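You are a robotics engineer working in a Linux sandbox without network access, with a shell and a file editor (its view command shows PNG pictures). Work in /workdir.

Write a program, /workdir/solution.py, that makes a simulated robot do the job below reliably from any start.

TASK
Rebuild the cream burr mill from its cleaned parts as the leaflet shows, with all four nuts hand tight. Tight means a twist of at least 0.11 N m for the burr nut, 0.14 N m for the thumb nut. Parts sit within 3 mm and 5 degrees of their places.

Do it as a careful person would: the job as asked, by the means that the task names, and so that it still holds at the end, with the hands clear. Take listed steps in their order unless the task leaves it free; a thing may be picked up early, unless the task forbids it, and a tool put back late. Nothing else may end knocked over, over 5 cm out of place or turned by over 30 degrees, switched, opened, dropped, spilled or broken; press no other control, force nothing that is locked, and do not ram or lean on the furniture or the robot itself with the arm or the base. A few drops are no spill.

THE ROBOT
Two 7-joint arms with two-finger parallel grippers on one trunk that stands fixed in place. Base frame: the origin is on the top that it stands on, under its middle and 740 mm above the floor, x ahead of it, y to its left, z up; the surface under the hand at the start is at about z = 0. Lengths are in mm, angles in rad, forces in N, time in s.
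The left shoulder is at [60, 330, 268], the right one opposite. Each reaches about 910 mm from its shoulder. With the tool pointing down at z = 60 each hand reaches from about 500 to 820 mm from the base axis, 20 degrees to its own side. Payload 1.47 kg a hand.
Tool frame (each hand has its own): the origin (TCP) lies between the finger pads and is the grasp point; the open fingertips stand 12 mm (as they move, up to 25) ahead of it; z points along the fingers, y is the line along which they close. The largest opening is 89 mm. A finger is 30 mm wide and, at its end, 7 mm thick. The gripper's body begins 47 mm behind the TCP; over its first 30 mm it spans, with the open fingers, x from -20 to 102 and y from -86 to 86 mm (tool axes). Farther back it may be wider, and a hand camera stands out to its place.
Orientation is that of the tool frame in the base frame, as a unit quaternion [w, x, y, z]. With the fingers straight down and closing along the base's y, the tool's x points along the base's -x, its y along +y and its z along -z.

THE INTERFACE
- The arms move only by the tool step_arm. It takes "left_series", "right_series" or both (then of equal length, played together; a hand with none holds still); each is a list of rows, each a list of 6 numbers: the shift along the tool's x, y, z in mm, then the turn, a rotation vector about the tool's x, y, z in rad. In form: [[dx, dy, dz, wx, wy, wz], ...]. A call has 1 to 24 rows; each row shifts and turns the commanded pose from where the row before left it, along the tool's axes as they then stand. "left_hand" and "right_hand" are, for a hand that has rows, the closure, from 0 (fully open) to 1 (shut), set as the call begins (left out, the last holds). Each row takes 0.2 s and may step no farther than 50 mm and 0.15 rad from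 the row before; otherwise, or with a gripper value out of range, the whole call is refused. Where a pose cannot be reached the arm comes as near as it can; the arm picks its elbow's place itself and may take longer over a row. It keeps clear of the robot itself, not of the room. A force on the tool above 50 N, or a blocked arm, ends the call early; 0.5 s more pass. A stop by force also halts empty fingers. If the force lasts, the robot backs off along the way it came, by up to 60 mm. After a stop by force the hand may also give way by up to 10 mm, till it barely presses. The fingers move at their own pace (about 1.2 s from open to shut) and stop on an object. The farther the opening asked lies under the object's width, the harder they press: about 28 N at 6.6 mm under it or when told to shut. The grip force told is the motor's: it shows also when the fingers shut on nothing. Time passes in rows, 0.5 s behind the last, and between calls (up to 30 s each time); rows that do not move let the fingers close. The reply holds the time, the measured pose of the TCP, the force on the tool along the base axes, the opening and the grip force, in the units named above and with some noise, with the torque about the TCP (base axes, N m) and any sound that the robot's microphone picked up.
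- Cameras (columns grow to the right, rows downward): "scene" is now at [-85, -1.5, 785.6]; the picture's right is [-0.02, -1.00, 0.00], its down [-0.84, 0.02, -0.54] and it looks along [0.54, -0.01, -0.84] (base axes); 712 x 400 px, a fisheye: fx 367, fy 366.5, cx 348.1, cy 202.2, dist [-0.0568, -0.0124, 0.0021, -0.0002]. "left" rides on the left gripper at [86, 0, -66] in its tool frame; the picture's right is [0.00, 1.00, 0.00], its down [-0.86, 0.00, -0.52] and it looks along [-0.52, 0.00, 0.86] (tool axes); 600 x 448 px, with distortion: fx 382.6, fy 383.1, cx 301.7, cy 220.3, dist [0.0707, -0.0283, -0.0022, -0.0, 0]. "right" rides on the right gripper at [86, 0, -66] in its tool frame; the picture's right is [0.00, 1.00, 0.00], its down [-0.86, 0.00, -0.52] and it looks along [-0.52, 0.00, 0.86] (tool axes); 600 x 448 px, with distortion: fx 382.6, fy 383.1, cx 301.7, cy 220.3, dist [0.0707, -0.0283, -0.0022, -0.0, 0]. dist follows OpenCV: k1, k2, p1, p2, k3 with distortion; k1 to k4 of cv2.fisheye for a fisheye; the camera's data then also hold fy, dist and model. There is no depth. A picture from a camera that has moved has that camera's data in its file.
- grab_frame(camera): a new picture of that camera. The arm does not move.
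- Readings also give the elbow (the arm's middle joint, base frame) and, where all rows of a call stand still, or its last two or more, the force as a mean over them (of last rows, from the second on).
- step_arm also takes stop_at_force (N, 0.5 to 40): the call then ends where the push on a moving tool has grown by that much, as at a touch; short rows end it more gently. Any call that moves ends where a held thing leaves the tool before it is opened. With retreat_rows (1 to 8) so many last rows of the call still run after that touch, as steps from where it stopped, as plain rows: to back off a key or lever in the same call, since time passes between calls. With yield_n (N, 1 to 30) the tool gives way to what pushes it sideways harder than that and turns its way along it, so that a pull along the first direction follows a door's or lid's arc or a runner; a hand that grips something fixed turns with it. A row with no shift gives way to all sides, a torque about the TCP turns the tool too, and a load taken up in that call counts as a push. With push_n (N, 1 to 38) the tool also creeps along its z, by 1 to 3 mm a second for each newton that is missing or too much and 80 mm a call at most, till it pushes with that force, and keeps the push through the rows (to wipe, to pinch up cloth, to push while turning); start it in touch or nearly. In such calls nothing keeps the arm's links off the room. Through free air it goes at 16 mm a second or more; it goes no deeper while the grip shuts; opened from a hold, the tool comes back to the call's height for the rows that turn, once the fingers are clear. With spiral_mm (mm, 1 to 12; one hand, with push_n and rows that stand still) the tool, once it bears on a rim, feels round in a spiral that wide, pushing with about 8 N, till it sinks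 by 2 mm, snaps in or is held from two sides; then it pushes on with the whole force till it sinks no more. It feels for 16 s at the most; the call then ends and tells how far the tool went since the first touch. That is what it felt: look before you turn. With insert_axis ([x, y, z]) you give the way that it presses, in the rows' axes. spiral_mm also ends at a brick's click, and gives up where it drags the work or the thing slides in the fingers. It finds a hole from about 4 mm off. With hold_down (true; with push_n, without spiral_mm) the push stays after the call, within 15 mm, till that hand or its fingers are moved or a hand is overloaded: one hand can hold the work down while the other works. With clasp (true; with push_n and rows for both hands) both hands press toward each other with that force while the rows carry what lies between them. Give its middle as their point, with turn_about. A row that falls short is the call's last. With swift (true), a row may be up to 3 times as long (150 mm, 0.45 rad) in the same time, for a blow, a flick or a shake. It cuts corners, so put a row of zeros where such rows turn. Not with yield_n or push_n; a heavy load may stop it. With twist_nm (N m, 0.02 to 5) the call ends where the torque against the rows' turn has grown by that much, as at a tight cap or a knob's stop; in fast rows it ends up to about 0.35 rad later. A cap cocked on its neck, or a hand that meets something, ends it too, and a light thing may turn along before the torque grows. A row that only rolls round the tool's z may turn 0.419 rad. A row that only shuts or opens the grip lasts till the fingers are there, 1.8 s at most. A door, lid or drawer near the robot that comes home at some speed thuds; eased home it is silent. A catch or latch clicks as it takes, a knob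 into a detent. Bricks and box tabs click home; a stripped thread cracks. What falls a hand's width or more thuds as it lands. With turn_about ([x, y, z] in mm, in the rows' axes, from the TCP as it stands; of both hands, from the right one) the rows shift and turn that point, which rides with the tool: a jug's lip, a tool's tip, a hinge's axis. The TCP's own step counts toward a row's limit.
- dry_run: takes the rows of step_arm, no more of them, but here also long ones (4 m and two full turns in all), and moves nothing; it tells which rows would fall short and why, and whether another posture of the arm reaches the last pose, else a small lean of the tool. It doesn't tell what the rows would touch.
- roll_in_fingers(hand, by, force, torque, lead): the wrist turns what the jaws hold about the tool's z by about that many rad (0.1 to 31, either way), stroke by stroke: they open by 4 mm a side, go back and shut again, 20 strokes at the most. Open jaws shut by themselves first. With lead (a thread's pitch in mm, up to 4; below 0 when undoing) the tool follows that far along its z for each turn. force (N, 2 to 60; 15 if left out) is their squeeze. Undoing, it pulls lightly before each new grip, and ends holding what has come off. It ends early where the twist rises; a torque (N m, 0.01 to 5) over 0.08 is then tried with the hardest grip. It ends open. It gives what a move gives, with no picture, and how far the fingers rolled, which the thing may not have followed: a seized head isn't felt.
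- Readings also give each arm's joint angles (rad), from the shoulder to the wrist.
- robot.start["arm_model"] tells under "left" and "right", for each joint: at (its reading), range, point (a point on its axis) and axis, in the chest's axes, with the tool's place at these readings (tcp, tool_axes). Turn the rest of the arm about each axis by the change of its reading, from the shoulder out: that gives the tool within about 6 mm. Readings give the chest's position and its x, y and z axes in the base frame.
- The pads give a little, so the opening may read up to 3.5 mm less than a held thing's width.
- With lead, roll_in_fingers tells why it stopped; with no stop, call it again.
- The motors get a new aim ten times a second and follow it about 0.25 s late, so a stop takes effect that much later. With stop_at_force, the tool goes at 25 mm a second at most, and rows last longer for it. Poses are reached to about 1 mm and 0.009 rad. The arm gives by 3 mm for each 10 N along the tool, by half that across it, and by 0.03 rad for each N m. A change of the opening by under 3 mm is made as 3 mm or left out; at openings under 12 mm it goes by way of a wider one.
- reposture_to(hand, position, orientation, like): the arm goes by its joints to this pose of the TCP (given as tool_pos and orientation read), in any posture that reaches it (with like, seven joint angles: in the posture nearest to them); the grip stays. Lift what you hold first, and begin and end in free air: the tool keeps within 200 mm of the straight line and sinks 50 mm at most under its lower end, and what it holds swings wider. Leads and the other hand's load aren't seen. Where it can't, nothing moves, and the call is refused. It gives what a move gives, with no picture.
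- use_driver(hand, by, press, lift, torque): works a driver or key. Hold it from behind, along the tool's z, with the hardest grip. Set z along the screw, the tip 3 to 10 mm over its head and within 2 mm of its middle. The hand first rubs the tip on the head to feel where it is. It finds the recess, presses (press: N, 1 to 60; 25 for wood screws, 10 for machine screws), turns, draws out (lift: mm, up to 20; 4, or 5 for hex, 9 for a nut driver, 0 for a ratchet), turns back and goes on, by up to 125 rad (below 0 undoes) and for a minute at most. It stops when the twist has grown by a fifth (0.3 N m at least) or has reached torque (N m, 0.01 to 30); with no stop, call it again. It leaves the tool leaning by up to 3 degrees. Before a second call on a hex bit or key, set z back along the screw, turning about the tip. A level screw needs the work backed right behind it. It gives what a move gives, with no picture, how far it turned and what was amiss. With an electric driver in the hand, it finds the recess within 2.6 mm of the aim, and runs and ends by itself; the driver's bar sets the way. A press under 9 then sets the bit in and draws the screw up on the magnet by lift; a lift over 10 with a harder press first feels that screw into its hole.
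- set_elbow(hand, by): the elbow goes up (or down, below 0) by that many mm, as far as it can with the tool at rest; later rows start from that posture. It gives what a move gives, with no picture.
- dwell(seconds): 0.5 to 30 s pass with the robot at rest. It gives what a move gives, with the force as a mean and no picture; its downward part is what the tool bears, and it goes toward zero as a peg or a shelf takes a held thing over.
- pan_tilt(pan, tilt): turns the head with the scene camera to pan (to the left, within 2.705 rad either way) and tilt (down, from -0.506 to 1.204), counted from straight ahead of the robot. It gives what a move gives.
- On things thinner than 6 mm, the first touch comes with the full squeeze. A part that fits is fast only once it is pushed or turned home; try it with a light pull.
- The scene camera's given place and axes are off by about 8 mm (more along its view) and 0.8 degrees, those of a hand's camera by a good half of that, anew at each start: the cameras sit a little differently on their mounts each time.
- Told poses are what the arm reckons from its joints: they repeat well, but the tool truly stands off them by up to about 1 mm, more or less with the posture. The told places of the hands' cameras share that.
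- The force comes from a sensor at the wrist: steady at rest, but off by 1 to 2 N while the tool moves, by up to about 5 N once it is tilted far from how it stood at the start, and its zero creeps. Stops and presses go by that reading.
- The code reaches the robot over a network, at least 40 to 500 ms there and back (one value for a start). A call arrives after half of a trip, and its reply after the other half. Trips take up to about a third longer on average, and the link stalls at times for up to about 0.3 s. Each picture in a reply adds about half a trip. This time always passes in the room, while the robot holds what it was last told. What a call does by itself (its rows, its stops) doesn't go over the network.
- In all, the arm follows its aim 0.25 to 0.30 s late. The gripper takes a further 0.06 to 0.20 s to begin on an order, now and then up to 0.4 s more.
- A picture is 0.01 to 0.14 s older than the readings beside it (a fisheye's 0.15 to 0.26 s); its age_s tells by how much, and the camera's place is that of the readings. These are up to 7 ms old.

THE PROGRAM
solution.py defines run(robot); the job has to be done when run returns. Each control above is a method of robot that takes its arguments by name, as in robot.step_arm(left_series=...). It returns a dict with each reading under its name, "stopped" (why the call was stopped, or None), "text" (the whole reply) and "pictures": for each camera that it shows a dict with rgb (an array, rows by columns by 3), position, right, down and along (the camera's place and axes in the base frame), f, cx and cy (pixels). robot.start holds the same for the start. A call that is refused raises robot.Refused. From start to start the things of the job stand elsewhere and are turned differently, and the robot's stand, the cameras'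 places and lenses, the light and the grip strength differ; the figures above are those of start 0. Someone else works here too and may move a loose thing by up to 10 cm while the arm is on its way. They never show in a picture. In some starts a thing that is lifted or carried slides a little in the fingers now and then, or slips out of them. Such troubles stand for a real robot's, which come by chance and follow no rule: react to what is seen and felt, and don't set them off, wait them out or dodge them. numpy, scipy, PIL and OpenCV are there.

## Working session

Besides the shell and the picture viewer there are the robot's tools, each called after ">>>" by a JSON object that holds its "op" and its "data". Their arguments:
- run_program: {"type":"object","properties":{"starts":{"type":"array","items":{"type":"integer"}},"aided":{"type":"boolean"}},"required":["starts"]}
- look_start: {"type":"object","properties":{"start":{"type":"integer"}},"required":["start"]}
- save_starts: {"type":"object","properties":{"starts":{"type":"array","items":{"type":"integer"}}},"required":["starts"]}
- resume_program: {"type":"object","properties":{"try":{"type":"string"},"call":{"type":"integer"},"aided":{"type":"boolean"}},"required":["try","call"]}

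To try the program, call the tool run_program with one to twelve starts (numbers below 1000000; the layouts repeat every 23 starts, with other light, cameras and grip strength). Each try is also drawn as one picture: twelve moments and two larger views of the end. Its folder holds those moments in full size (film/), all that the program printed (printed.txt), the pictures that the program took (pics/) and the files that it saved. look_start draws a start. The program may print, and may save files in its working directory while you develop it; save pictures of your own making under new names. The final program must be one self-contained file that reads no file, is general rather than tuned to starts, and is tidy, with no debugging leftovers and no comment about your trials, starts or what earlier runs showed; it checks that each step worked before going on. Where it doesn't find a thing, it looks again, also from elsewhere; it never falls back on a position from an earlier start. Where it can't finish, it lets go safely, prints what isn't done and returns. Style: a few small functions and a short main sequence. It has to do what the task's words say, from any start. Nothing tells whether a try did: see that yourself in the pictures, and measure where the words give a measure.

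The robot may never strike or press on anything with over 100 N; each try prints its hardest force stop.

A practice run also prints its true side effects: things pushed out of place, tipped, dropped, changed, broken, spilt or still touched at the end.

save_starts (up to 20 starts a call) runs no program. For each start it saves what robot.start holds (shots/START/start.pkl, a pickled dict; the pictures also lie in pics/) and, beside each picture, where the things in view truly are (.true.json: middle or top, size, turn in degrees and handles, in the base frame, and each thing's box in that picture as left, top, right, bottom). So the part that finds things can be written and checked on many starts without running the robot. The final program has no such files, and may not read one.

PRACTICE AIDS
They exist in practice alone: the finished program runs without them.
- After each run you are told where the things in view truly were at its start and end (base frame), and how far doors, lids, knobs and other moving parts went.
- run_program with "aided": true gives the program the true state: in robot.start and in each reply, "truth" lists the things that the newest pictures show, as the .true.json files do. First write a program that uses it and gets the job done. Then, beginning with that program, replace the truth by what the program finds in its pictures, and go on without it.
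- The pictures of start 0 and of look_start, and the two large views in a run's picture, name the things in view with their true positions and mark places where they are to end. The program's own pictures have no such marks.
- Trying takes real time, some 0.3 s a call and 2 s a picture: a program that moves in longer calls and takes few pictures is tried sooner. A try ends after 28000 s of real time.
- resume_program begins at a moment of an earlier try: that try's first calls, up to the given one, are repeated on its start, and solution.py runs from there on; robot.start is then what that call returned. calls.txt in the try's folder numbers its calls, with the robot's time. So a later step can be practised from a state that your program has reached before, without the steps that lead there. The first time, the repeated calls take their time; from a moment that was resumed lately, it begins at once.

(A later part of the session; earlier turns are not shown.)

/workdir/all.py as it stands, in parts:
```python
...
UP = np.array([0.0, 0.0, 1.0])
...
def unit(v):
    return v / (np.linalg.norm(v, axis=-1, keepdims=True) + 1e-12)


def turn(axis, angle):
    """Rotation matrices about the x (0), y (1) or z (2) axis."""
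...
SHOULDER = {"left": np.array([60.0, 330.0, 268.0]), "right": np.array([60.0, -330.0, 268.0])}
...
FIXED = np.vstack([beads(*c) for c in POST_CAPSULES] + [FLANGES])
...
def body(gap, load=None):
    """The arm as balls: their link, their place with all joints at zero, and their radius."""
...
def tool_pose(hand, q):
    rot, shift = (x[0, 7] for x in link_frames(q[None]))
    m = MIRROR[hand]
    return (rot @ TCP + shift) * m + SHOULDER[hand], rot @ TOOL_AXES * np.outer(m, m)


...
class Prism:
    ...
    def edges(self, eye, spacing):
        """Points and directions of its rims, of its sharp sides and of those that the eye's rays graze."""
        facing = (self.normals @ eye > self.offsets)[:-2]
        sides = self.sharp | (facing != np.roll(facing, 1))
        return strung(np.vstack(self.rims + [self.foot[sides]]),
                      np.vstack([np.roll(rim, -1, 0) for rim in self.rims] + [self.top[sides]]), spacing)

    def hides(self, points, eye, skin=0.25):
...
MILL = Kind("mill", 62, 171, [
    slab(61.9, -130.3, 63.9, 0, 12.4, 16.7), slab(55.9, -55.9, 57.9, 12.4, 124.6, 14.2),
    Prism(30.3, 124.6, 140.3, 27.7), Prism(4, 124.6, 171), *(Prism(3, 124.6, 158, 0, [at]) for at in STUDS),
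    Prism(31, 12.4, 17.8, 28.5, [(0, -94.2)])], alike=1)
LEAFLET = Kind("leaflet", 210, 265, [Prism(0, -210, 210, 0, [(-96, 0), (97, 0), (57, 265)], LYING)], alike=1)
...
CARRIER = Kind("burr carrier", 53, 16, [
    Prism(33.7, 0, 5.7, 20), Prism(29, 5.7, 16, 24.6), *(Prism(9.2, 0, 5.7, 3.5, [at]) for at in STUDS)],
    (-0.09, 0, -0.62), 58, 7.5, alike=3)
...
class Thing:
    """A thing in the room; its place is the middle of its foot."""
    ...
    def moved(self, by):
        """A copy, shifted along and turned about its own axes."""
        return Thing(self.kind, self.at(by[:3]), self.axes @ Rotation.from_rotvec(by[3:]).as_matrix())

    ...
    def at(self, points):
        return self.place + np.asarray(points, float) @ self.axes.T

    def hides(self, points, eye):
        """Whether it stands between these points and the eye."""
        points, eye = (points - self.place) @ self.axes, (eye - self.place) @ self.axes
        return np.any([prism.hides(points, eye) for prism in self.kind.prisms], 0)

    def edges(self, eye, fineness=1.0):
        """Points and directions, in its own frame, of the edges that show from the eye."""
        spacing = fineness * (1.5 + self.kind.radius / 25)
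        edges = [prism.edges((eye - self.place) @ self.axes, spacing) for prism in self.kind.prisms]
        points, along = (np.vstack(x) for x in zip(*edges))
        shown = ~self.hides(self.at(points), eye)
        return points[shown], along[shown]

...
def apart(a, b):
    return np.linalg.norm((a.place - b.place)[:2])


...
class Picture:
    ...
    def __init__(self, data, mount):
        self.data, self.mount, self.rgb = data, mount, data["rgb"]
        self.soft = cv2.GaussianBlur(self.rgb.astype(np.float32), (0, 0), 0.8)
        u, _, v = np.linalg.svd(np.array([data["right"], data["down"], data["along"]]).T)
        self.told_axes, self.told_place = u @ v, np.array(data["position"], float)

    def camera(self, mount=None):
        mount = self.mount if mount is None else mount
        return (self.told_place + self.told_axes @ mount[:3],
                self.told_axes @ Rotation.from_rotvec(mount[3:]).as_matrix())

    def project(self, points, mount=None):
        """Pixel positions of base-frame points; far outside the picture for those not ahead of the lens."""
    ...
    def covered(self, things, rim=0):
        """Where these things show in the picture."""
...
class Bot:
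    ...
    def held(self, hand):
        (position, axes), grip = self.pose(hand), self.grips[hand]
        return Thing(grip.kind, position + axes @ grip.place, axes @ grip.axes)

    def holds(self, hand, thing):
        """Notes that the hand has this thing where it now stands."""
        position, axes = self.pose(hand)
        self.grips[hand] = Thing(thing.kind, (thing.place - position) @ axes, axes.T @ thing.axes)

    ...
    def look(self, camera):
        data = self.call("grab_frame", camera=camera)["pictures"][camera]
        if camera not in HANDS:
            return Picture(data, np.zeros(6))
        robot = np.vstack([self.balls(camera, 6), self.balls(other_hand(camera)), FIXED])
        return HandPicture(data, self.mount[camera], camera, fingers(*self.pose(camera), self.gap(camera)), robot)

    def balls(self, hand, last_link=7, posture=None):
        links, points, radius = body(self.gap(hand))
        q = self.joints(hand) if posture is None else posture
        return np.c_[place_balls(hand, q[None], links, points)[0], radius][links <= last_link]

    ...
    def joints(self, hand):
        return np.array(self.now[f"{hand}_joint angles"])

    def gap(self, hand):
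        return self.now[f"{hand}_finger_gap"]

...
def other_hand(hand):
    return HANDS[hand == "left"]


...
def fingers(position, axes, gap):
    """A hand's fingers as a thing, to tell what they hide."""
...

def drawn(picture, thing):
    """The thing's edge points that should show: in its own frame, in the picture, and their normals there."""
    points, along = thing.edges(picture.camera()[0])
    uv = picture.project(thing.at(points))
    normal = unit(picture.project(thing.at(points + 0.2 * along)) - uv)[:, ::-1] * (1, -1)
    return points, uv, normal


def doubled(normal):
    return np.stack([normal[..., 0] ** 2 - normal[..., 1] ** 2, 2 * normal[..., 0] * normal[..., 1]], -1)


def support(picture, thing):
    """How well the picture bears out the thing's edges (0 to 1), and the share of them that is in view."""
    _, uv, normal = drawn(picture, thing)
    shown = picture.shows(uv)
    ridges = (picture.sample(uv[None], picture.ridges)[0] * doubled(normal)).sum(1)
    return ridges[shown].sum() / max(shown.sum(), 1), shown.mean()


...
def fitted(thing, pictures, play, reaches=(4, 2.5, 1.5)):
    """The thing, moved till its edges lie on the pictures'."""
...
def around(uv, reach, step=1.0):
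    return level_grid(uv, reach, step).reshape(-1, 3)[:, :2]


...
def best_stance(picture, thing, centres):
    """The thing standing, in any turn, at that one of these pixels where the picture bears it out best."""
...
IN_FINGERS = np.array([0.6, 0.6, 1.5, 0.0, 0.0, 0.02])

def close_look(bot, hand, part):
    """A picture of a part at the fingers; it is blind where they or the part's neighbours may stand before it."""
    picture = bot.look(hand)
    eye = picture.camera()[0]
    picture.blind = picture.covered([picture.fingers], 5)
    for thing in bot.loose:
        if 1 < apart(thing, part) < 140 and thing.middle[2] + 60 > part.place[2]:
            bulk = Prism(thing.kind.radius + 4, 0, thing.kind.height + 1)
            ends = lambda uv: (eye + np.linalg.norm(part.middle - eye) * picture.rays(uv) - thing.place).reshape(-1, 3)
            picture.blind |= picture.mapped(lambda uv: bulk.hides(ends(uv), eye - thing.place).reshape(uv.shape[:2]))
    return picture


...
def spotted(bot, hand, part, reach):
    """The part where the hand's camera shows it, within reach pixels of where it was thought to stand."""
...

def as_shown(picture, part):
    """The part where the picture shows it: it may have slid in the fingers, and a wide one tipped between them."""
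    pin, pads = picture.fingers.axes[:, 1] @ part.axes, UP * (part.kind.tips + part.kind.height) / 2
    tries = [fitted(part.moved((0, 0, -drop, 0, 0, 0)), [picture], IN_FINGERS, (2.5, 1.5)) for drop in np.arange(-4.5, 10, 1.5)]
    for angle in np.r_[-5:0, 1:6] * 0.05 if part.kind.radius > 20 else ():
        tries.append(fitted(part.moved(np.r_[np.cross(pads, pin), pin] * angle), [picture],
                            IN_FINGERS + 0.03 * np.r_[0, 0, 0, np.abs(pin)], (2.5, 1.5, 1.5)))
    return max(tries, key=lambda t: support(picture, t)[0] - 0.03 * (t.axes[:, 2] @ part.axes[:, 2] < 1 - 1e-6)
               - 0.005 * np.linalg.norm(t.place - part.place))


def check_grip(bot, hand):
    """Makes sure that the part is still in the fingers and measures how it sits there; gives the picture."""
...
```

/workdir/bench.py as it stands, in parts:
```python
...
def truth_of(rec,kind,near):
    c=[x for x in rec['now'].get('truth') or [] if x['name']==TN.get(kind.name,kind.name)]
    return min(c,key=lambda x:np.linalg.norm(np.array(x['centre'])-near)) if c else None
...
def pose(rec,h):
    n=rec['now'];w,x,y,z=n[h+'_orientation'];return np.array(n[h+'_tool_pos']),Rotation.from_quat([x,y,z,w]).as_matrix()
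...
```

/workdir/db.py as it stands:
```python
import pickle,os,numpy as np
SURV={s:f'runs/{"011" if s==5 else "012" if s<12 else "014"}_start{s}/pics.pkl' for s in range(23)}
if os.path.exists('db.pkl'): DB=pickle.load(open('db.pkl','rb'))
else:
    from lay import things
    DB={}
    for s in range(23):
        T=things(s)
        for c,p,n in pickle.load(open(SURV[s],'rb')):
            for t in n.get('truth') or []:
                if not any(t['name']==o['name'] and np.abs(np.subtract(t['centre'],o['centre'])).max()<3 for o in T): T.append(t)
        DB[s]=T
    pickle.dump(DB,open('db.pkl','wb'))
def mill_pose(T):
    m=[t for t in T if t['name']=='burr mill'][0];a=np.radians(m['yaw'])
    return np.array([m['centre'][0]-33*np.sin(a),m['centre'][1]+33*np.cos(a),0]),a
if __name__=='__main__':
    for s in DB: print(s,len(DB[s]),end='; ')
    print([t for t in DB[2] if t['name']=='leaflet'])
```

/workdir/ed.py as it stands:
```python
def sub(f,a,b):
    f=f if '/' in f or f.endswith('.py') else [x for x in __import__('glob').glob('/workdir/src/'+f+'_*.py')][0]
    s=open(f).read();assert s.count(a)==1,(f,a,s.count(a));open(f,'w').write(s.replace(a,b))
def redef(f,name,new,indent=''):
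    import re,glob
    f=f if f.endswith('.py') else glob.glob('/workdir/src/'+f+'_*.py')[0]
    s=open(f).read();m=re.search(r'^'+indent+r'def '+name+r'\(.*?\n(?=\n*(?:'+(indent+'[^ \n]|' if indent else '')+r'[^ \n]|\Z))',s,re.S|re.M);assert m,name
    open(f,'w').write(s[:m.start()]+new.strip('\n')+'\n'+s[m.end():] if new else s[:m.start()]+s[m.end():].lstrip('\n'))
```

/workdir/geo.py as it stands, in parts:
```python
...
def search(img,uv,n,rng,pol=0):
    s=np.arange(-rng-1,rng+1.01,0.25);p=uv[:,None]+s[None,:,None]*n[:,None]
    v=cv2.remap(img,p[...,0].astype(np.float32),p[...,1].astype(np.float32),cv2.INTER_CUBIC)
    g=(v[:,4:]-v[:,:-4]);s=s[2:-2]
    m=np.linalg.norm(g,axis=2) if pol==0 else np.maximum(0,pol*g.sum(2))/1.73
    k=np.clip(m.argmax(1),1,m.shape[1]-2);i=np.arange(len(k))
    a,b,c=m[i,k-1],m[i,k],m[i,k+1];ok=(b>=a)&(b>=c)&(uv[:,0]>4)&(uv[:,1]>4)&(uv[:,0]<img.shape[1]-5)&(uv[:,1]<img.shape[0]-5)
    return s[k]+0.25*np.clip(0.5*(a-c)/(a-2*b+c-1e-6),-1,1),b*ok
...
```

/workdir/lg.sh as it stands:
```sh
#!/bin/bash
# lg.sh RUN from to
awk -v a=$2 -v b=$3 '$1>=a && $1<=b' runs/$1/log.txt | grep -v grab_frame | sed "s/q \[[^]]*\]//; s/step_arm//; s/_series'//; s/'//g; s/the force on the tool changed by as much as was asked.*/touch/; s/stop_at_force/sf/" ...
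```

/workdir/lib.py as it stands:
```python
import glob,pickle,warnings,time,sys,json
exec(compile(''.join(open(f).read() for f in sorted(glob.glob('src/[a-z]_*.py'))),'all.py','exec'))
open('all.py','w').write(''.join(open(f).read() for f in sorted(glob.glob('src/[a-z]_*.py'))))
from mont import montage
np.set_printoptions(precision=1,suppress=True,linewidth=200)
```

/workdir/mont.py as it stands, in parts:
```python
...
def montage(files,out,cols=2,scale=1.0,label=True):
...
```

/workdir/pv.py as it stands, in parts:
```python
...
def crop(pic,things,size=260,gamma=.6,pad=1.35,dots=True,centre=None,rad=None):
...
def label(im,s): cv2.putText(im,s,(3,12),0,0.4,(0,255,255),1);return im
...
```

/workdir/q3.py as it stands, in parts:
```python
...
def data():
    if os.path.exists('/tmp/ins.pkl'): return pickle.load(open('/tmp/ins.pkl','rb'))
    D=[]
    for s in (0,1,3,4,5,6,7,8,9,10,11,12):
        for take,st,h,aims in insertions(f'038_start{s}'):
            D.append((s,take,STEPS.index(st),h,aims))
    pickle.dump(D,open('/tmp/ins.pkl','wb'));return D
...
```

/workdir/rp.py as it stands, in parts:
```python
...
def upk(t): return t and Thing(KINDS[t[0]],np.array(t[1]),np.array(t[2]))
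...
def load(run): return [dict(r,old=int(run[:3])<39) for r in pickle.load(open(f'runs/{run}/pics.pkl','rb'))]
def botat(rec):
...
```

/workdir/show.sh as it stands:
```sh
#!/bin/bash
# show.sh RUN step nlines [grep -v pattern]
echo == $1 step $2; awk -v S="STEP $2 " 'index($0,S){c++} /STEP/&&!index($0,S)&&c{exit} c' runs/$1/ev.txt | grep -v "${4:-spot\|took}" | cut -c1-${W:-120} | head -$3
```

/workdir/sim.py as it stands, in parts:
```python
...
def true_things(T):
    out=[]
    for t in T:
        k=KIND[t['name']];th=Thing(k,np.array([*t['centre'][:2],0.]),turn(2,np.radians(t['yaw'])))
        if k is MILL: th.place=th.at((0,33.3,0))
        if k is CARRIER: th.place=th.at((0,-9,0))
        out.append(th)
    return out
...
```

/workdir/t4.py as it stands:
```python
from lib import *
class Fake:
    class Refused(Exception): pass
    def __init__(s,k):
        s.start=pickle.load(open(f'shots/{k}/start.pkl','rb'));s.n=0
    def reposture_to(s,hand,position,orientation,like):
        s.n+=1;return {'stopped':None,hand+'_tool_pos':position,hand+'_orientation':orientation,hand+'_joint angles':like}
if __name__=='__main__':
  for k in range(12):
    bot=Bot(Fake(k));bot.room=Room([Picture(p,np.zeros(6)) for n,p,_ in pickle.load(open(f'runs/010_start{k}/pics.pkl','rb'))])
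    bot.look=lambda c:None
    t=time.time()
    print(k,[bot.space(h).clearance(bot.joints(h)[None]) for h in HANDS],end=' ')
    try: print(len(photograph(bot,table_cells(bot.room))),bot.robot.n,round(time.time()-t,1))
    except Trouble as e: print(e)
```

View /tmp/v.png

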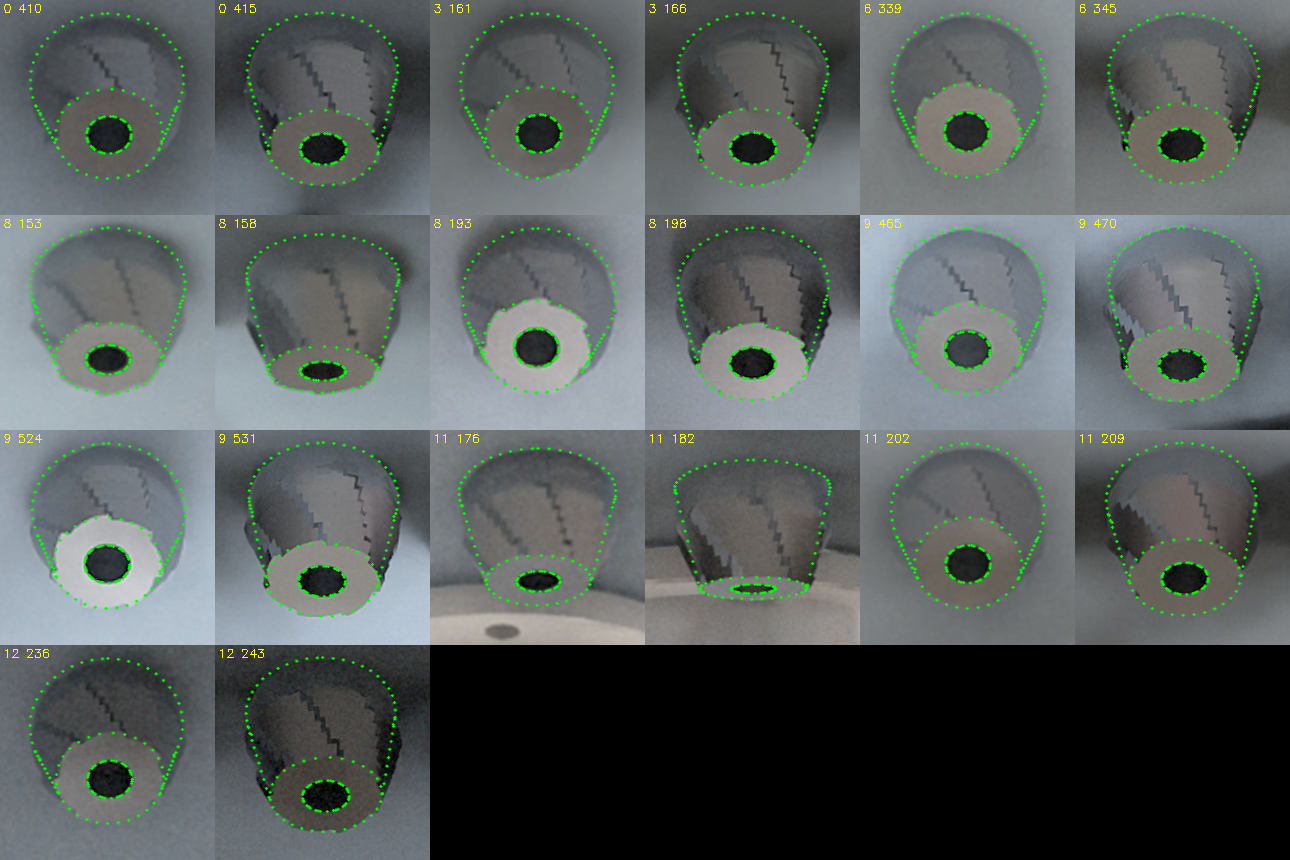

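```bash
cd /workdir && python3 - <<'E'
from ed import *
sub('d',"""        self.data, self.mount, self.rgb = data, mount, data["rgb"]
""","""        self.data, self.mount, self.rgb = data, mount, data["rgb"]
        self.screens = []  # things that may stand before what is looked for
""")
redef('g','drawn','''
def drawn(picture, thing):
    """The thing's edge points that should show: in its own frame, in the picture, and their normals there."""
    eye = picture.camera()[0]
    points, along = thing.edges(eye)
    for screen in picture.screens:
        shown = ~screen.hides(thing.at(points), eye)
        points, along = (points[shown], along[shown]) if shown.sum() > 10 else (points, along)
    uv = picture.project(thing.at(points))
    normal = unit(picture.project(thing.at(points + 0.2 * along)) - uv)[:, ::-1] * (1, -1)
    return points, uv, normal
''')
redef('k','close_look','''
def close_look(bot, hand, part):
    """A picture of a part at the fingers, with what may stand before it."""
    picture = bot.look(hand)
    picture.blind = picture.covered([picture.fingers], 5)
    picture.screens = [thing for thing in [bot.mill] + bot.mounted + bot.loose if apart(thing, part) < thing.kind.radius + 90
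                       and thing.place[2] + thing.kind.height > part.place[2] and (thing.kind, apart(thing, part) < 9) != (part.kind, True)]
    return picture
''')
redef('k','as_shown','''
def as_shown(picture, part):
    """The held part, moved where the picture clearly shows it so: slid in the fingers, or tipped between them."""
    pin, pads = picture.fingers.axes[:, 1] @ part.axes, UP * (part.kind.tips + part.kind.height) / 2
    play = IN_FINGERS + 0.03 * np.r_[0, 0, 0, np.abs(pin)]
    slid = [fitted(part.moved((0, 0, -drop, 0, 0, 0)), [picture], IN_FINGERS, (2.5, 1.5)) for drop in np.arange(-4.5, 10, 1.5)]
    tipped = [fitted(part.moved(np.r_[np.cross(pads, pin), pin] * angle), [picture], play, (2.5, 1.5, 1.5))
              for angle in np.r_[-6:0, 1:7] * 0.05]
    best = max(slid + tipped, key=lambda t: support(picture, t)[0] - 0.04 * (t in tipped))
    unmoved = support(picture, fitted(part, [picture], 0.2 * IN_FINGERS, (1.5, 1.5)))[0]
    return best if support(picture, best)[0] > max(0.22, 1.35 * unmoved + 0.03) else part
''')
E
cat > q13.py <<'E'
# in-hand tracking benchmark
from bench import *
import collections
def regrip(P,i):
    r=P[i];h=r['cam'];b,p=botat(r);b.grips[h]=upk(P[i+1]['state']['grips'][h]);t=b.held(h);t=Thing(t.kind,t.place*(1,1,0),turn(2,t.yaw))
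    p=close_look(b,h,t);t=best_stance(p,t,around(p.project(t.middle),12)) if t.kind is not CARRIER else spotted(b,h,t,12);b.holds(h,t);return b.grips[h],support(p,t)[0]
if __name__=='__main__':
  N=collections.Counter()
  for s in map(int,sys.argv[2:]):
    run=f'{sys.argv[1]}_start{s}';P=load(run);seen=Counter()
    for i,r in enumerate(P[:-1]):
        h=r['cam']
        if r['tag']=='take' and P[i+1]['state']['grips'][h]:
            g,s0=regrip(P,i);seen[g.kind]+=1
            if seen[g.kind]>2: continue
            p0,a0=pose(r,h);t0=truth_of(r,g.kind,p0);c0=(np.array(t0['centre'])-p0)@a0
            for j,x in enumerate(P[i+1:i+5]):
                if x['tag']!='check_grip': break
                b,p=botat(x);b.grips[h]=g;t=b.held(h);p=close_look(b,h,t);tr=truth_of(x,g.kind,t.place)
                if tr is None: continue
                p1,a1=pose(x,h);true=(np.array(tr['centre'])-p1)@a1-c0;moved=np.abs(true).max()>2.2 or abs(tr['tilt']-np.degrees(t.tilt))>3
                u=as_shown(p,t);N['n']+=1
                if u is not t or moved: print(s,x['n'],g.kind.name,'true',true,tr['tilt'],'est',(u.middle-t.middle)@a1,'t%.0f'%np.degrees(u.tilt),'sup0 %.2f now %.2f new %.2f'%(s0,support(p,t)[0],support(p,u)[0]))
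                if j==0:
                    up=t.moved((0,0,4,0,0,0));u=as_shown(p,up);N['syn']+=1
                    if np.linalg.norm(u.place-t.place)>1.5 and not moved: print('   SYN',s,x['n'],g.kind.name,(u.place-t.place)@a1,'sup %.2f %.2f'%(support(p,t)[0],support(p,u)[0]))
  print(N)
E
(python3 q13.py 038 0 3 4 6 7 > /tmp/a.txt &  python3 q13.py 038 8 9 10 11 12 > /tmp/b.txt; wait; cat /tmp/a.txt /tmp/b.txt)
```

```text
0 85 dosing cup true [-0.5  1.3  3.8] 1 est [ 0.6 -0.   4.3] t1 sup0 0.42 now 0.19 new 0.56
0 88 dosing cup true [-0.5  1.2  3.5] 0 est [0.2 0.4 4.9] t0 sup0 0.42 now 0.18 new 0.49
0 91 dosing cup true [-1.1  1.   4.3] 1 est [0.4 0.3 4.9] t0 sup0 0.42 now 0.23 new 0.40
0 190 sweeper wheel true [-0.5  1.2 -0.2] 0 est [-0.4  0.2 -0.7] t1 sup0 0.42 now 0.22 new 0.43
0 431 cone burr true [-1.2 -1.4 -1. ] 3 est [-0.4  0.2 -0.6] t5 sup0 0.47 now 0.18 new 0.33
0 459 burr nut true [ 0.3 -0.3  0.3] 0 est [-0.3  0.   0.6] t8 sup0 0.40 now 0.31 new 0.49
0 462 burr nut true [ 0.6 -0.5 -0.1] 0 est [-0.5  0.1  0.6] t8 sup0 0.40 now 0.27 new 0.47
0 587 spacer true [ 65.6 -36.8  -0. ] 0 est [0. 0. 0.] t0 sup0 0.69 now 0.02 new 0.02
0 707 thumb nut true [-1.  -0.8  0.2] 0 est [-0.3  0.3 -0.8] t1 sup0 0.49 now 0.04 new 0.43
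0 779 thumb nut true [-0.3  0.   0. ] 0 est [ 0.2 -0.1 -1.2] t0 sup0 0.39 now 0.27 new 0.62
   SYN 0 963 bean tube [ 0.9  0.  -2.7] sup 0.36 0.47
3 185 cone burr true [-0.9  0.3 -0.9] 0 est [-0.5  0.1 -1. ] t4 sup0 0.48 now 0.22 new 0.35
3 217 burr nut true [-1.4 -0.1  0.2] 0 est [ 0.1  0.1 -1.1] t1 sup0 0.62 now 0.08 new 0.50
3 300 spacer true [ 0.7  0.6 -0.6] 0 est [-0.1  0.  -0.9] t0 sup0 0.72 now 0.11 new 0.54
6 159 chute true [-0.2  1.1 -1. ] 1 est [ 0.4 -0.2 -1.7] t1 sup0 0.57 now 0.17 new 0.58
6 161 chute true [ 0.1  0.6 -0.4] 0 est [ 0.3  0.  -1.7] t0 sup0 0.57 now 0.22 new 0.69
6 222 chute true [0.4 1.6 0.1] 0 est [ 1.2 -0.1 -0.6] t1 sup0 0.58 now 0.33 new 0.67
6 331 sweeper wheel true [-0.7 -0.1  0.1] 0 est [-0.4 -0.4  0.3] t1 sup0 0.52 now 0.21 new 0.34
6 364 cone burr true [ 0.  -0.7 -0.8] 0 est [ 0.3 -0.1  0.2] t7 sup0 0.46 now 0.17 new 0.28
6 414 burr nut true [-0.7 -0.7  0.6] 0 est [-0.1 -0.2 -1.8] t0 sup0 0.61 now 0.00 new 0.51
7 160 chute true [-0.3  1.1  0.7] 3 est [0.  0.2 1.2] t3 sup0 0.61 now 0.30 new 0.72
   SYN 7 160 chute [ 1.8  0.1 -1.9] sup 0.30 0.49
7 165 chute true [-0.6  1.2  0.7] 1 est [ 0.2 -0.   1.3] t0 sup0 0.61 now 0.27 new 0.73
7 200 sweeper wheel true [ 0.6 -0.4 -0.2] 0 est [-0.3  0.1 -0.5] t2 sup0 0.48 now 0.14 new 0.24
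Counter({'n': 105, 'syn': 37})
8 115 chute true [-0.6  0.5 -1.5] 1 est [ 0.2  0.1 -1.2] t2 sup0 0.64 now 0.22 new 0.53
8 232 cone burr true [-0.7  0.1 -1.3] 0 est [-0.5 -0.2 -1.1] t4 sup0 0.49 now 0.15 new 0.30
8 234 cone burr true [-0.4  0.4 -0.1] 0 est [ 0.1 -0.2 -1.1] t1 sup0 0.49 now 0.08 new 0.41
9 116 dosing cup true [ 1.   1.3 -1.7] 2 est [ 0.2  0.1 -1.6] t2 sup0 0.47 now 0.28 new 0.46
9 135 chute true [-0.3 -0.3 -0.3] 0 est [ 0.5  0.2 -1.7] t0 sup0 0.38 now 0.18 new 0.72
   SYN 9 135 chute [ 0.5  0.2 -1.8] sup 0.18 0.73
9 140 chute true [ 0.8  0.3 -0.2] 0 est [ 0.7  0.2 -1.5] t0 sup0 0.38 now 0.28 new 0.77
9 144 chute true [-0.   0.7  0.4] 0 est [ 0.7  0.2 -1.6] t0 sup0 0.38 now 0.26 new 0.77
9 147 chute true [1.  0.3 0.4] 0 est [ 0.6  0.1 -1.7] t0 sup0 0.38 now 0.26 new 0.75
9 181 chute true [-0.5  0.4 -0.8] 0 est [ 1.  -0.2 -1.7] t0 sup0 0.40 now 0.32 new 0.70
   SYN 9 181 chute [ 1.1 -0.2 -1.7] sup 0.32 0.70
9 184 chute true [-0.9  0.3 -0.5] 2 est [ 1.1 -0.1 -1.9] t2 sup0 0.40 now 0.36 new 0.72
9 193 chute true [-2.1  0.1 -0.6] 2 est [ 0.6 -0.2 -3.9] t6 sup0 0.40 now 0.09 new 0.51
9 195 chute true [-1.3  0.9 -1. ] 2 est [ 0.6 -0.2 -4. ] t6 sup0 0.40 now 0.14 new 0.59
9 490 cone burr true [ 1.8  0.2 -1.4] 16 est [ 0.4 -0.1  0.5] t17 sup0 0.43 now 0.04 new 0.31
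9 492 cone burr true [ 1.8  0.3 -1.9] 16 est [ 0.1 -0.1  0.9] t13 sup0 0.43 now 0.03 new 0.25
9 580 burr nut true [-2.4 -0.4  0.7] 0 est [0. 0. 0.] t0 sup0 0.50 now 0.21 new 0.21
10 74 dosing cup true [ 1.4  0.6 -0.7] 0 est [ 0.5  0.6 -0.5] t0 sup0 0.45 now 0.29 new 0.48
10 83 dosing cup true [ 0.9 -0.6 -2.5] 0 est [ 0.5  0.5 -2.4] t0 sup0 0.45 now 0.16 new 0.45
10 103 chute true [1.6 0.3 0.8] 0 est [ 1.7  0.  -0.7] t0 sup0 0.44 now 0.23 new 0.67
10 108 chute true [2.1 0.8 0.1] 0 est [ 1.7  0.1 -0.8] t0 sup0 0.44 now 0.37 new 0.66
10 117 chute true [ 1.2  0.5 -1.5] 1 est [ 0.6  0.1 -1.6] t3 sup0 0.44 now 0.21 new 0.58
10 119 chute true [ 0.9  0.7 -0.9] 1 est [ 0.6  0.2 -1.5] t3 sup0 0.44 now 0.24 new 0.61
10 184 chute true [ 1.3  0.3 -0.2] 0 est [ 1.5  0.2 -0.7] t0 sup0 0.46 now 0.40 new 0.67
10 189 chute true [0.5 0.1 0.2] 0 est [ 1.3  0.1 -0.7] t0 sup0 0.46 now 0.29 new 0.52
12 229 sweeper wheel true [-0.5 -0.7 -0.6] 0 est [-0.2 -0.  -0.6] t0 sup0 0.31 now 0.10 new 0.22
12 291 burr nut true [-2.   0.6 -0.2] 0 est [-0.1  0.  -1.8] t0 sup0 0.50 now 0.05 new 0.33
12 376 spacer true [ 0.3  0.7 -0.3] 2 est [-0.1 -0.1 -0.7] t1 sup0 0.72 now 0.16 new 0.50
12 713 ring burr true [-0.8 -0.6  0.3] 5 est [-0.1  0.1 -0.5] t5 sup0 0.25 now 0.17 new 0.39
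12 715 ring burr true [-0.1  0.1 -0.1] 0 est [ 0.6  0.1 -0.2] t1 sup0 0.25 now 0.24 new 0.37
   SYN 12 739 bean tube [ 1.2 -0.1 -2.6] sup 0.30 0.41
12 746 bean tube true [ 0.4 -0.2 -0. ] 1 est [ 0.7 -0.3 -1.3] t2 sup0 0.37 now 0.17 new 0.38
Counter({'n': 130, 'syn': 43})
```

```bash
cd /workdir && cat > q14.py <<'E'
from q13 import *
ims=[]
for s,k in ((0,'burr nut'),(9,'burr nut'),(3,'burr nut'),(0,'bean tube'),(12,'bean tube'),(9,'chute')):
    P=load(f'038_start{s}')
    i=[i for i,r in enumerate(P[:-1]) if r['tag']=='take' and (P[i+1]['state']['grips'][r['cam']] or [0])[0]==k][0]
    h=P[i]['cam'];g,s0=regrip(P,i)
    for x in P[i:i+2]:
        b,p=botat(x);b.grips[h]=g;ims.append(label(crop(p,[b.held(h)],325,pad=1.2),f'{s} {x["n"]}'))
montage(ims,'/tmp/v.png',4)
E
python3 q14.py
```

```text
(no output)
```

View /tmp/v.png

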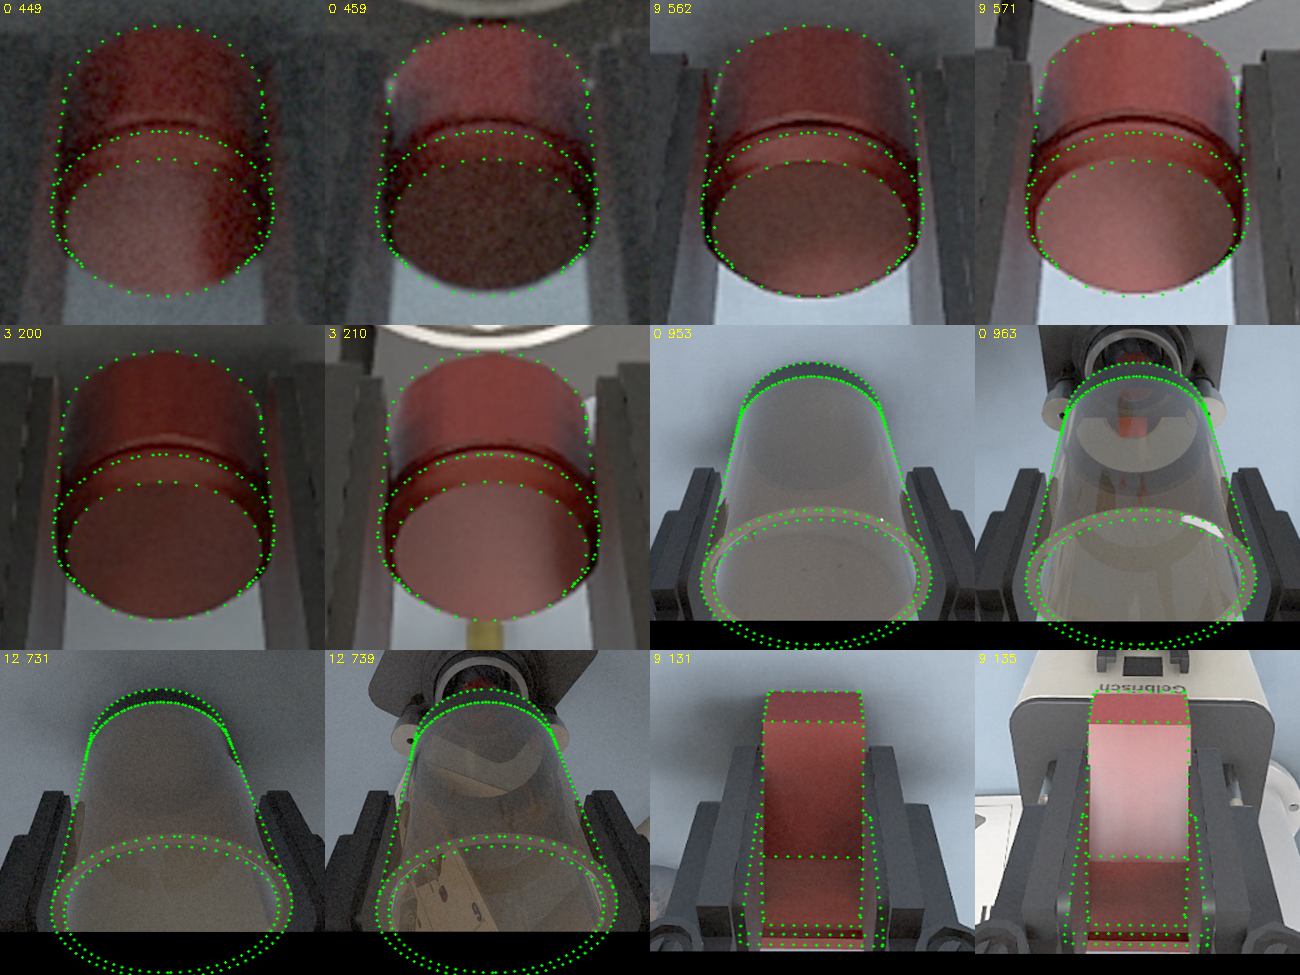

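```bash
cd /workdir && W=200 ./show.sh 038_start1 1 14 zzz; W=200 ./show.sh 038_start5 0 30 "spot\|took\|grip\|mill \["; grep -n "fall short\|out of reach" runs/038_start1/log.txt | cut -c1-420 | head -3;  grep -n "fall short\|out of reach" runs/038_start5/log.txt | cut -c1-420 | head -2
```

```text
== 038_start1 step 1
87 STEP 1 chute t=131 real=164
87  take left pitch 0.3 cost 2.1 [  50.2 -231.5]
91   spot 0.5 e(-0.8,-1.0,0.0) y0.6 0.56/1.00 c0.69
94   spot 0.4 e(-0.9,-0.6,0.0) y0.5 0.53/1.00 c0.75
95 ! step_arm left hand out of reach, approached as far as the arm can: row 1 (row 1: the arm would meet the robot's body; short by 10.0 mm and 0.0 rad)
96 ! step_arm left hand out of reach, approached as far as the arm can: row 1 (row 1: the arm would meet the robot's body; short by 7.0 mm and 0.0 rad)
97   x take the hand does not get there
97   x carry_out the hand does not get there
101 STEP 1 chute t=152 real=181
101   x plan no hand gets at it
101   x carry_out no hand gets at it
101 STEP 1 chute t=152 real=181
101  take left pitch 0.3 cost 2.1 [  49.3 -231.6]
105   spot 0.5 e(-1.5,-1.1,0.0) y0.5 0.58/1.00 c0.68
== 038_start5 step 0
133 STEP 0 dosing cup t=203 real=264
133  take right pitch 0.0 cost 0.1 [120.2  89.3]
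155 ! step_arm right hand out of reach, approached as far as the arm can: row 4 (row 4: the arm would meet the other arm; short by 10.0 mm and 0.0 rad)
156 ! step_arm right hand out of reach, approached as far as the arm can: row 1 (row 1: the arm would meet the other arm; short by 9.0 mm and 0.0 rad)
157   x fit the hand does not get there
157   x carry_out the hand does not get there
164   lower 1.1586994437878104 F [ 0.3  0.5 -0.2]
293 survey 38 pics, missing ['thumb nut']
293 STEP 0 dosing cup t=486 real=551
293  take right pitch 0.0 cost 0.7 [367.4 259.5]
317 ! step_arm right hand out of reach, approached as far as the arm can: row 4 (row 4: the arm would meet the other arm; short by 5.0 mm and 0.0 rad)
318 ! step_arm right hand out of reach, approached as far as the arm can: row 1 (row 1: the arm would meet the other arm; short by 10.0 mm and 0.0 rad)
319   x fit the hand does not get there
319   x carry_out the hand does not get there
329   lower 1.0393494078591274 F [ 0.3  0.  -0.1]
443 survey 32 pics, missing ['thumb nut']
443 STEP 0 dosing cup t=752 real=840
443   x plan no hand gets at it
443   x carry_out no hand gets at it
564 survey 36 pics, missing ['thumb nut']
564 STEP 0 dosing cup t=962 real=1047
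564  take right pitch 0.0 cost 0.8 [366.3 257.7]
586 ! step_arm right hand out of reach, approached as far as the arm can: row 5 (row 5: the arm would meet the other arm; short by 10.0 mm and 0.0 rad)
587 ! step_arm right hand out of reach, approached as far as the arm can: row 1 (row 1: the arm would meet the other arm; short by 9.0 mm and 0.0 rad)
588   x fit the hand does not get there
588   x carry_out the hand does not get there
594   lower 0.7507673799582051 F [ 0.7 -0.5  0. ]
716 survey 35 pics, missing ['thumb nut']
716 STEP 0 dosing cup t=1226 real=1293
716  take right pitch 0.0 cost 0.7 [367.4 257.9]
95:95 143.4 step_arm {'left_series': (3, [-0.49, -0.06, 29.96, 0.0, -0.0, -0.0]), 'stop_at_force': 6} [  65.4 -223.8   71. ] F [-0.9 -0.2  0. ] Tz 0.02 gap 39.5 0.1 q [1.28, 0.44, 0.22, 2.0, 0.31, 0.62, 1.7] left hand out of reach, approached as far as the arm can: row 1 (row 1: the arm would meet the robot's body; short by 10.0 mm and 0.0 rad)
96:96 144.2 step_arm {'left_series': (4, [-0.35, -0.14, 30.24, 0.0, -0.0, -0.0]), 'stop_at_force': 6} [  65.6 -223.7   69.8] F [-1.  -0.1  0.3] Tz 0.03 gap 39.5 0.1 q [1.28, 0.44, 0.22, 2.0, 0.31, 0.62, 1.7] left hand out of reach, approached as far as the arm can: row 1 (row 1: the arm would meet the robot's body; short by 7.0 mm and 0.0 rad)
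106:106 161.5 step_arm {'left_series': (4, [0.27, 0.55, 36.91, 0.0, -0.0, -0.01]), 'stop_at_force': 6} [  65.3 -223.5   74.3] F [-1.1 -0.3  0.2] Tz 0.02 gap 40.0 0.1 q [1.33, 0.42, 0.17, 2.0, 0.36, 0.64, 1.67] left hand out of reach, approached as far as the arm can: row 4 (row 4: the arm would meet the robot's body; short by 3.0 mm and 0.0 rad)
155:155 262.2 step_arm {'right_series': (16, [1.41, -1.11, 159.11, 0.0, 0.01, 0.0]), 'stop_at_force': 6} [  0.1 -92.2 222.8] F [ 0.4  0.5 -0.9] Tz 0.0 gap 52.9 27.2 q [1.36, 0.62, 0.04, 1.2, -0.03, 1.33, -0.69] right hand out of reach, approached as far as the arm can: row 4 (row 4: the arm would meet the other arm; short by 10.0 mm and 0.0 rad)
156:156 263.1 step_arm {'right_series': (14, [1.05, -0.77, 130.42, -0.0, 0.01, 0.0]), 'stop_at_force': 6} [  0.1 -92.2 223. ] F [ 0.5  0.4 -0.9] Tz 0.0 gap 52.9 27.8 q [1.36, 0.62, 0.04, 1.2, -0.03, 1.33, -0.69] right hand out of reach, approached as far as the arm can: row 1 (row 1: the arm would meet the other arm; short by 9.0 mm and 0.0 rad)
```

```bash
cd /workdir && W=230 ./lg.sh 038_start8 221 233
```

```text
222 455.7  {right: (2, [1.41, -0.53, 10.59, -0.0, 0.0, 0.0]), sf: 6} [ -0.4   1.5 205.2] F [-0.2 -0.1 -0.2] Tz 0.0 gap 31.4 27.4  
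223 456.9  {right: (1, [0.03, 1.11, -0.0, 0.0, -0.0, 0.0]), sf: 6} [  0.5   0.1 205.2] F [-0.2 -0.1 -0.3] Tz 0.0 gap 31.4 27.1  
225 459.0  {right: (2, [-0.13, -0.41, 10.22, -0.0, 0.0, -0.01]), sf: 6} [ -0.2   0.7 196.1] F [-0.3 -0.3  0. ] Tz -0.01 gap 31.4 27.1  
226 460.2  {right: (1, [0.31, 0.16, 1.12, 0.0, -0.0, 0.0]), sf: 6} [  0.    0.4 196.1] F [-0.3 -0.4  2. ] Tz 0.0 gap 31.4 26.9  
227 461.8  {right: (24, [-0.11, -0.09, 35.18, 0.0, 0.0, 0.0]), sf: 4} [ -0.1   0.4 196.1] F [-0.2 -0.4  1.2] Tz 0.0 gap 31.4 26.7  stopped in row 3 (right hand): touch
228 472.5  {right: (6, [0.0, 0.0, 0.0, 0.0, 0.0, 0.0]), push_n: 8, spiral_mm: 3} [  4.5   3.4 165.3] F [ 0.  -0.5  0.7] Tz 0.0 gap 30.7 27.3  the right tool went since the first touch: [0.9, 4.8, -30.7] | stopped in row 6 (right h
229 474.1  {right: (8, [-0.1, -0.02, 11.71, 0.0, 0.0, 0.0]), sf: 4} [  4.5   3.4 165.3] F [-0.1 -0.3  0.5] Tz 0.0 gap 30.7 27.0  stopped in row 4 (right hand): touch
230 483.5  {right: (6, [0.0, 0.0, 0.0, 0.0, 0.0, 0.0]), push_n: 8, spiral_mm: 5} [  5.2   2.4 166.9] F [-3.4 -2.   2.9] Tz -0.01 gap 30.7 27.7  the right tool went since the first touch: [1.1, 0.0, 1.8] | stops so far: 1, the hard
231 485.2  {right: (9, [-0.3, -0.1, 13.31, 0.0, 0.0, 0.0]), sf: 4} [  5.1   2.7 165.1] F [-0.3 -0.6  1.2] Tz 0.0 gap 30.7 26.7  stops so far: 1, the hardest at 56 N | stopped in row 4 (right hand): touch
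233 488.9  {right: (10, [0.89, -0.11, -45.26, 0.0, 0.0, 0.0]), sf: 12} [  4.7   2.7 210.3] F [-0.4 -0.2 -0.8] Tz 0.0 gap 30.7 26.8  stops so far: 1, the hardest at 56 N
```

```bash
cd /workdir && cat > q15.py <<'E'
from rp import *
import re
def near(run,n,h):
    P=load(run);rec=[r for r in P if r['n']<=n][-1];b,p=botat(rec)
    l=[x for x in open(f'runs/{run}/log.txt') if x.startswith(f'{n} ')][0];q=np.array(eval(re.search(r'q (\[.*?\])',l)[1]))
    o=other_hand(h);lk=body(b.gap(h))[0];A=b.balls(h,posture=q);Bo=b.balls(o)
    print(run,'tool',tool_pose(h,q)[0],'mill',b.mill.place,np.degrees(b.mill.yaw),'other q',np.round(b.joints(o),2).tolist())
    for name,Bb,lb in (('other',Bo,lk),('fixed',FIXED,np.arange(len(FIXED)))):
        d=cdist(A[:,:3],Bb[:,:3])-A[:,3:]-Bb[:,3]
        for L in range(2,8):
            dd=np.where((lk==L)[:,None],d,1e3);i,j=np.unravel_index(dd.argmin(),d.shape)
            if dd.min()<90: print('  ',name,'link',L,'vs',lb[j],'%.0f'%d[i,j],A[i],Bb[j])
near('038_start1',96,'left');near('038_start1',106,'left');near('038_start5',156,'right');near('038_start5',318,'right')
E
python3 q15.py; grep -h "fall short\|out of reach" runs/038_*/log.txt | sed 's/.*(row [0-9]*: //; s/;.*//' | sort | uniq -c; cat sim.py | head -60; cat f2.py
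```

```text
038_start1 tool [  67.1 -224.9   70.2] mill [ 317.8 -198.1    0. ] -44.14217643700864 other q [0.55, -0.45, -0.0, 1.11, 0.01, 0.6, -0.0]
   other link 6 vs 2 20 [ 108.7 -202.9  225.5   42. ] [  23.6 -263.2  260.8   48. ]
   other link 7 vs 0 16 [  91.8 -251.2  103.9   20. ] [  60. -330.   98.   49.]
   fixed link 7 vs 113 38 [  67.9 -252.4   59.3   10. ] [  60. -280.    2.   16.]
038_start1 tool [  63.6 -224.6   77.6] mill [ 317.8 -198.1    0. ] -44.14217643700864 other q [0.55, -0.45, -0.0, 1.11, 0.01, 0.6, -0.0]
   other link 6 vs 2 17 [ 106.8 -202.1  232.4   42. ] [  23.6 -263.2  260.8   48. ]
   other link 7 vs 0 15 [  99.5 -255.5  135.    20. ] [  60. -330.  138.   49.]
   fixed link 7 vs 112 45 [  78.  -245.4   62.    10. ] [  75.5 -282.4    2.    16. ]
038_start5 tool [178.5 296.9 219.4] mill [236.1 224.3   0. ] -141.9228378624419 other q [0.36, -0.45, 0.0, 1.11, 0.0, 0.59, 0.0]
   other link 6 vs 2 82 [120.2 231.8 467.   39. ] [-16.5 277.6 377.9  48. ]
   other link 7 vs 0 22 [132.1 378.3 293.4  23. ] [ 60. 330. 258.  49.]
038_start5 tool [177.3 297.  219.1] mill [235.7 223.9   0. ] -142.274725659645 other q [0.36, -0.45, 0.0, 1.1, 0.01, 0.6, -0.01]
   other link 6 vs 1 80 [175.3 298.5 381.4  42. ] [ 49.4 301.9 268.   47. ]
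   other link 7 vs 1 21 [131.9 272.9 278.8  20. ] [ 49.4 301.9 268.   47. ]
      8 the arm would meet the other arm
      6 the arm would meet the robot's body
from lib import *
from db import *
from t4 import Fake
KIND={k.name:k for k in (MILL,LEAFLET,CUP,CHUTE,SWEEPER,CONE,BURR_NUT,SPACER,CARRIER,THUMB_NUT,RING_BURR,TUBE,STOPPER)}
KIND['burr mill']=MILL;KIND['bean tube stopper']=STOPPER
_R={}
def room_of(s):
    if not _R and os.path.exists('rooms.pkl'): _R.update(pickle.load(open('rooms.pkl','rb')))
    if s not in _R:
        _R[s]=Room([Picture(p,np.zeros(6)) for c,p,n in pickle.load(open(SURV[s],'rb'))[:5]]).__dict__;pickle.dump(_R,open('rooms.pkl','wb'))
    r=Room.__new__(Room);r.__dict__.update(_R[s]);return r
def true_things(T):
    out=[]
    for t in T:
        k=KIND[t['name']];th=Thing(k,np.array([*t['centre'][:2],0.]),turn(2,np.radians(t['yaw'])))
        if k is MILL: th.place=th.at((0,33.3,0))
        if k is CARRIER: th.place=th.at((0,-9,0))
        out.append(th)
    return out
def world(s):
    bot=Bot(Fake(s));bot.room=room_of(s);bot.room.unknown=45;T=true_things(DB[s])
    bot.mill=[t for t in T if t.kind is MILL][0];bot.leaflet=[t for t in T if t.kind is LEAFLET][0];bot.loose=[t for t in T if t.kind not in(MILL,LEAFLET)]
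    return bot
from sim import *
from multiprocessing import Pool
def one(s):
    bot=world(s);out=[];t0=time.time();hs=''
    if len(bot.loose)!=15: return
    for st in STEPS:
        part=min((p for p in bot.loose if p.kind is st.kind),key=lambda p:apart(p,bot.mill))
        try:
            take,leave=plan(bot,part,st)
            if leave.thing.place[2]==0:
                sp=bot.space(take.hand,opening(st.kind),touching=[part],parked=True);c=take.cost
                out.append(f'{st.kind.name[:5]}:{take.hand[0]} p{take.hold.pitch} c{c:.1f}')
                part.place,part.axes=leave.thing.place,leave.thing.axes;take,leave=plan(bot,part,st);assert leave.thing.place[2]>0
            hs+=take.hand[0]
            if take.cost+leave.cost>3.2: out.append(f'[{st.kind.name[:5]} {take.cost:.1f}+{leave.cost:.1f}]')
        except Trouble as e: out.append(f'!!{st.kind.name}');hs+='!'
        bot.loose.remove(part);bot.done.append(st)
    print(s,hs,' '.join(out),f'{time.time()-t0:.0f}s',flush=True)
if __name__=='__main__': Pool(2).map(one,range(23),1)
```

```bash
cd /workdir && cat > q16.py <<'E'
from sim import *
for s in range(23):
    T=true_things(DB[s]);m=[t for t in T if t.kind is MILL][0]
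    d=lambda p:min(np.hypot(*(p-x)[:2]) for x in SHOULDER.values())
    near=[(t.kind.name[:6],int(d(t.place)),int(np.hypot(*t.place[:2]))) for t in T if t.kind not in(MILL,LEAFLET) and (d(t.place)<135 or np.hypot(*t.place[:2])<150)]
    print(s,len(T),m.place[:2],int(np.degrees(m.yaw)),'shaft',int(d(m.place)),'cup',int(d(m.at((0,-94,0)))),'post',int(np.hypot(*m.at((0,-94,0))[:2])),near)
E
python3 q16.py; grep -h "dry_run\|would" runs/023*/printed.txt | cut -c1-330 | awk 'NR%9==1' | head -8
```

```text
0 17 [ 256.4 -100.8] 32 shaft 301 cup 288 post 355 [('sweepe', 103, 274), ('bean t', 227, 116), ('stoppe', 297, 113), ('burr n', 239, 97)]
1 17 [ 319.5 -198.5] -45 shaft 290 cup 203 post 366 [('dosing', 280, 110), ('chute', 99, 236), ('bean t', 282, 142), ('spacer', 122, 407)]
2 17 [ 448.  -227.2] -106 shaft 401 cup 324 post 410 [('spacer', 121, 420)]
3 17 [398.3 143.7] -87 shaft 386 cup 310 post 334 [('thumb ', 284, 144), ('spacer', 119, 305)]
4 17 [374.6   1.2] -32 shaft 455 cup 365 post 334 [('chute', 227, 130), ('sweepe', 274, 92), ('stoppe', 253, 116)]
5 17 [236.5 223.8] -142 shaft 206 cup 122 post 347 [('cone b', 379, 131), ('burr n', 233, 106)]
6 17 [326.5 223.8] -71 shaft 286 cup 224 post 306 [('dosing', 126, 418), ('stoppe', 134, 261)]
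7 17 [ 411.7 -192.7] -72 shaft 377 cup 283 post 391 []
8 17 [243.  274.1] 46 shaft 191 cup 278 post 374 [('spacer', 89, 384)]
9 17 [203.  285.1] 46 shaft 149 cup 237 post 348 [('burr n', 311, 146)]
10 17 [449.8 164.8] -80 shaft 423 cup 348 post 386 [('dosing', 321, 134)]
11 17 [388.7 -35.6] -43 shaft 441 cup 347 post 340 [('cone b', 97, 275), ('stoppe', 292, 140), ('burr n', 285, 87)]
12 17 [466.2 126.7] -94 shaft 454 cup 369 post 395 [('stoppe', 116, 295), ('thumb ', 310, 146)]
13 17 [ 426.3 -231.6] -91 shaft 379 cup 290 post 404 []
14 17 [ 486.3 -152.9] -76 shaft 461 cup 368 post 432 []
15 17 [ 337.3 -116.3] -42 shaft 350 cup 258 post 331 [('dosing', 237, 131), ('bean t', 191, 147), ('burr n', 314, 106)]
16 17 [434.6  86.4] -146 shaft 446 cup 362 post 415 [('sweepe', 119, 254), ('spacer', 293, 107)]
17 17 [432.3 156.1] -76 shaft 410 cup 343 post 366 []
18 17 [277.5 -10.6] 50 shaft 386 cup 388 post 356 [('cone b', 108, 228), ('bean t', 284, 146), ('spacer', 125, 223)]
19 17 [388.8 138.4] 105 shaft 380 cup 451 post 506 [('stoppe', 123, 449)]
20 17 [411.1  99.1] -83 shaft 420 cup 353 post 329 [('bean t', 107, 266), ('thumb ', 107, 323)]
21 17 [507.1 175.2] -25 shaft 473 cup 472 post 475 []
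22 17 [ 153.7 -201. ] 90 shaft 159 cup 227 post 318 []
```

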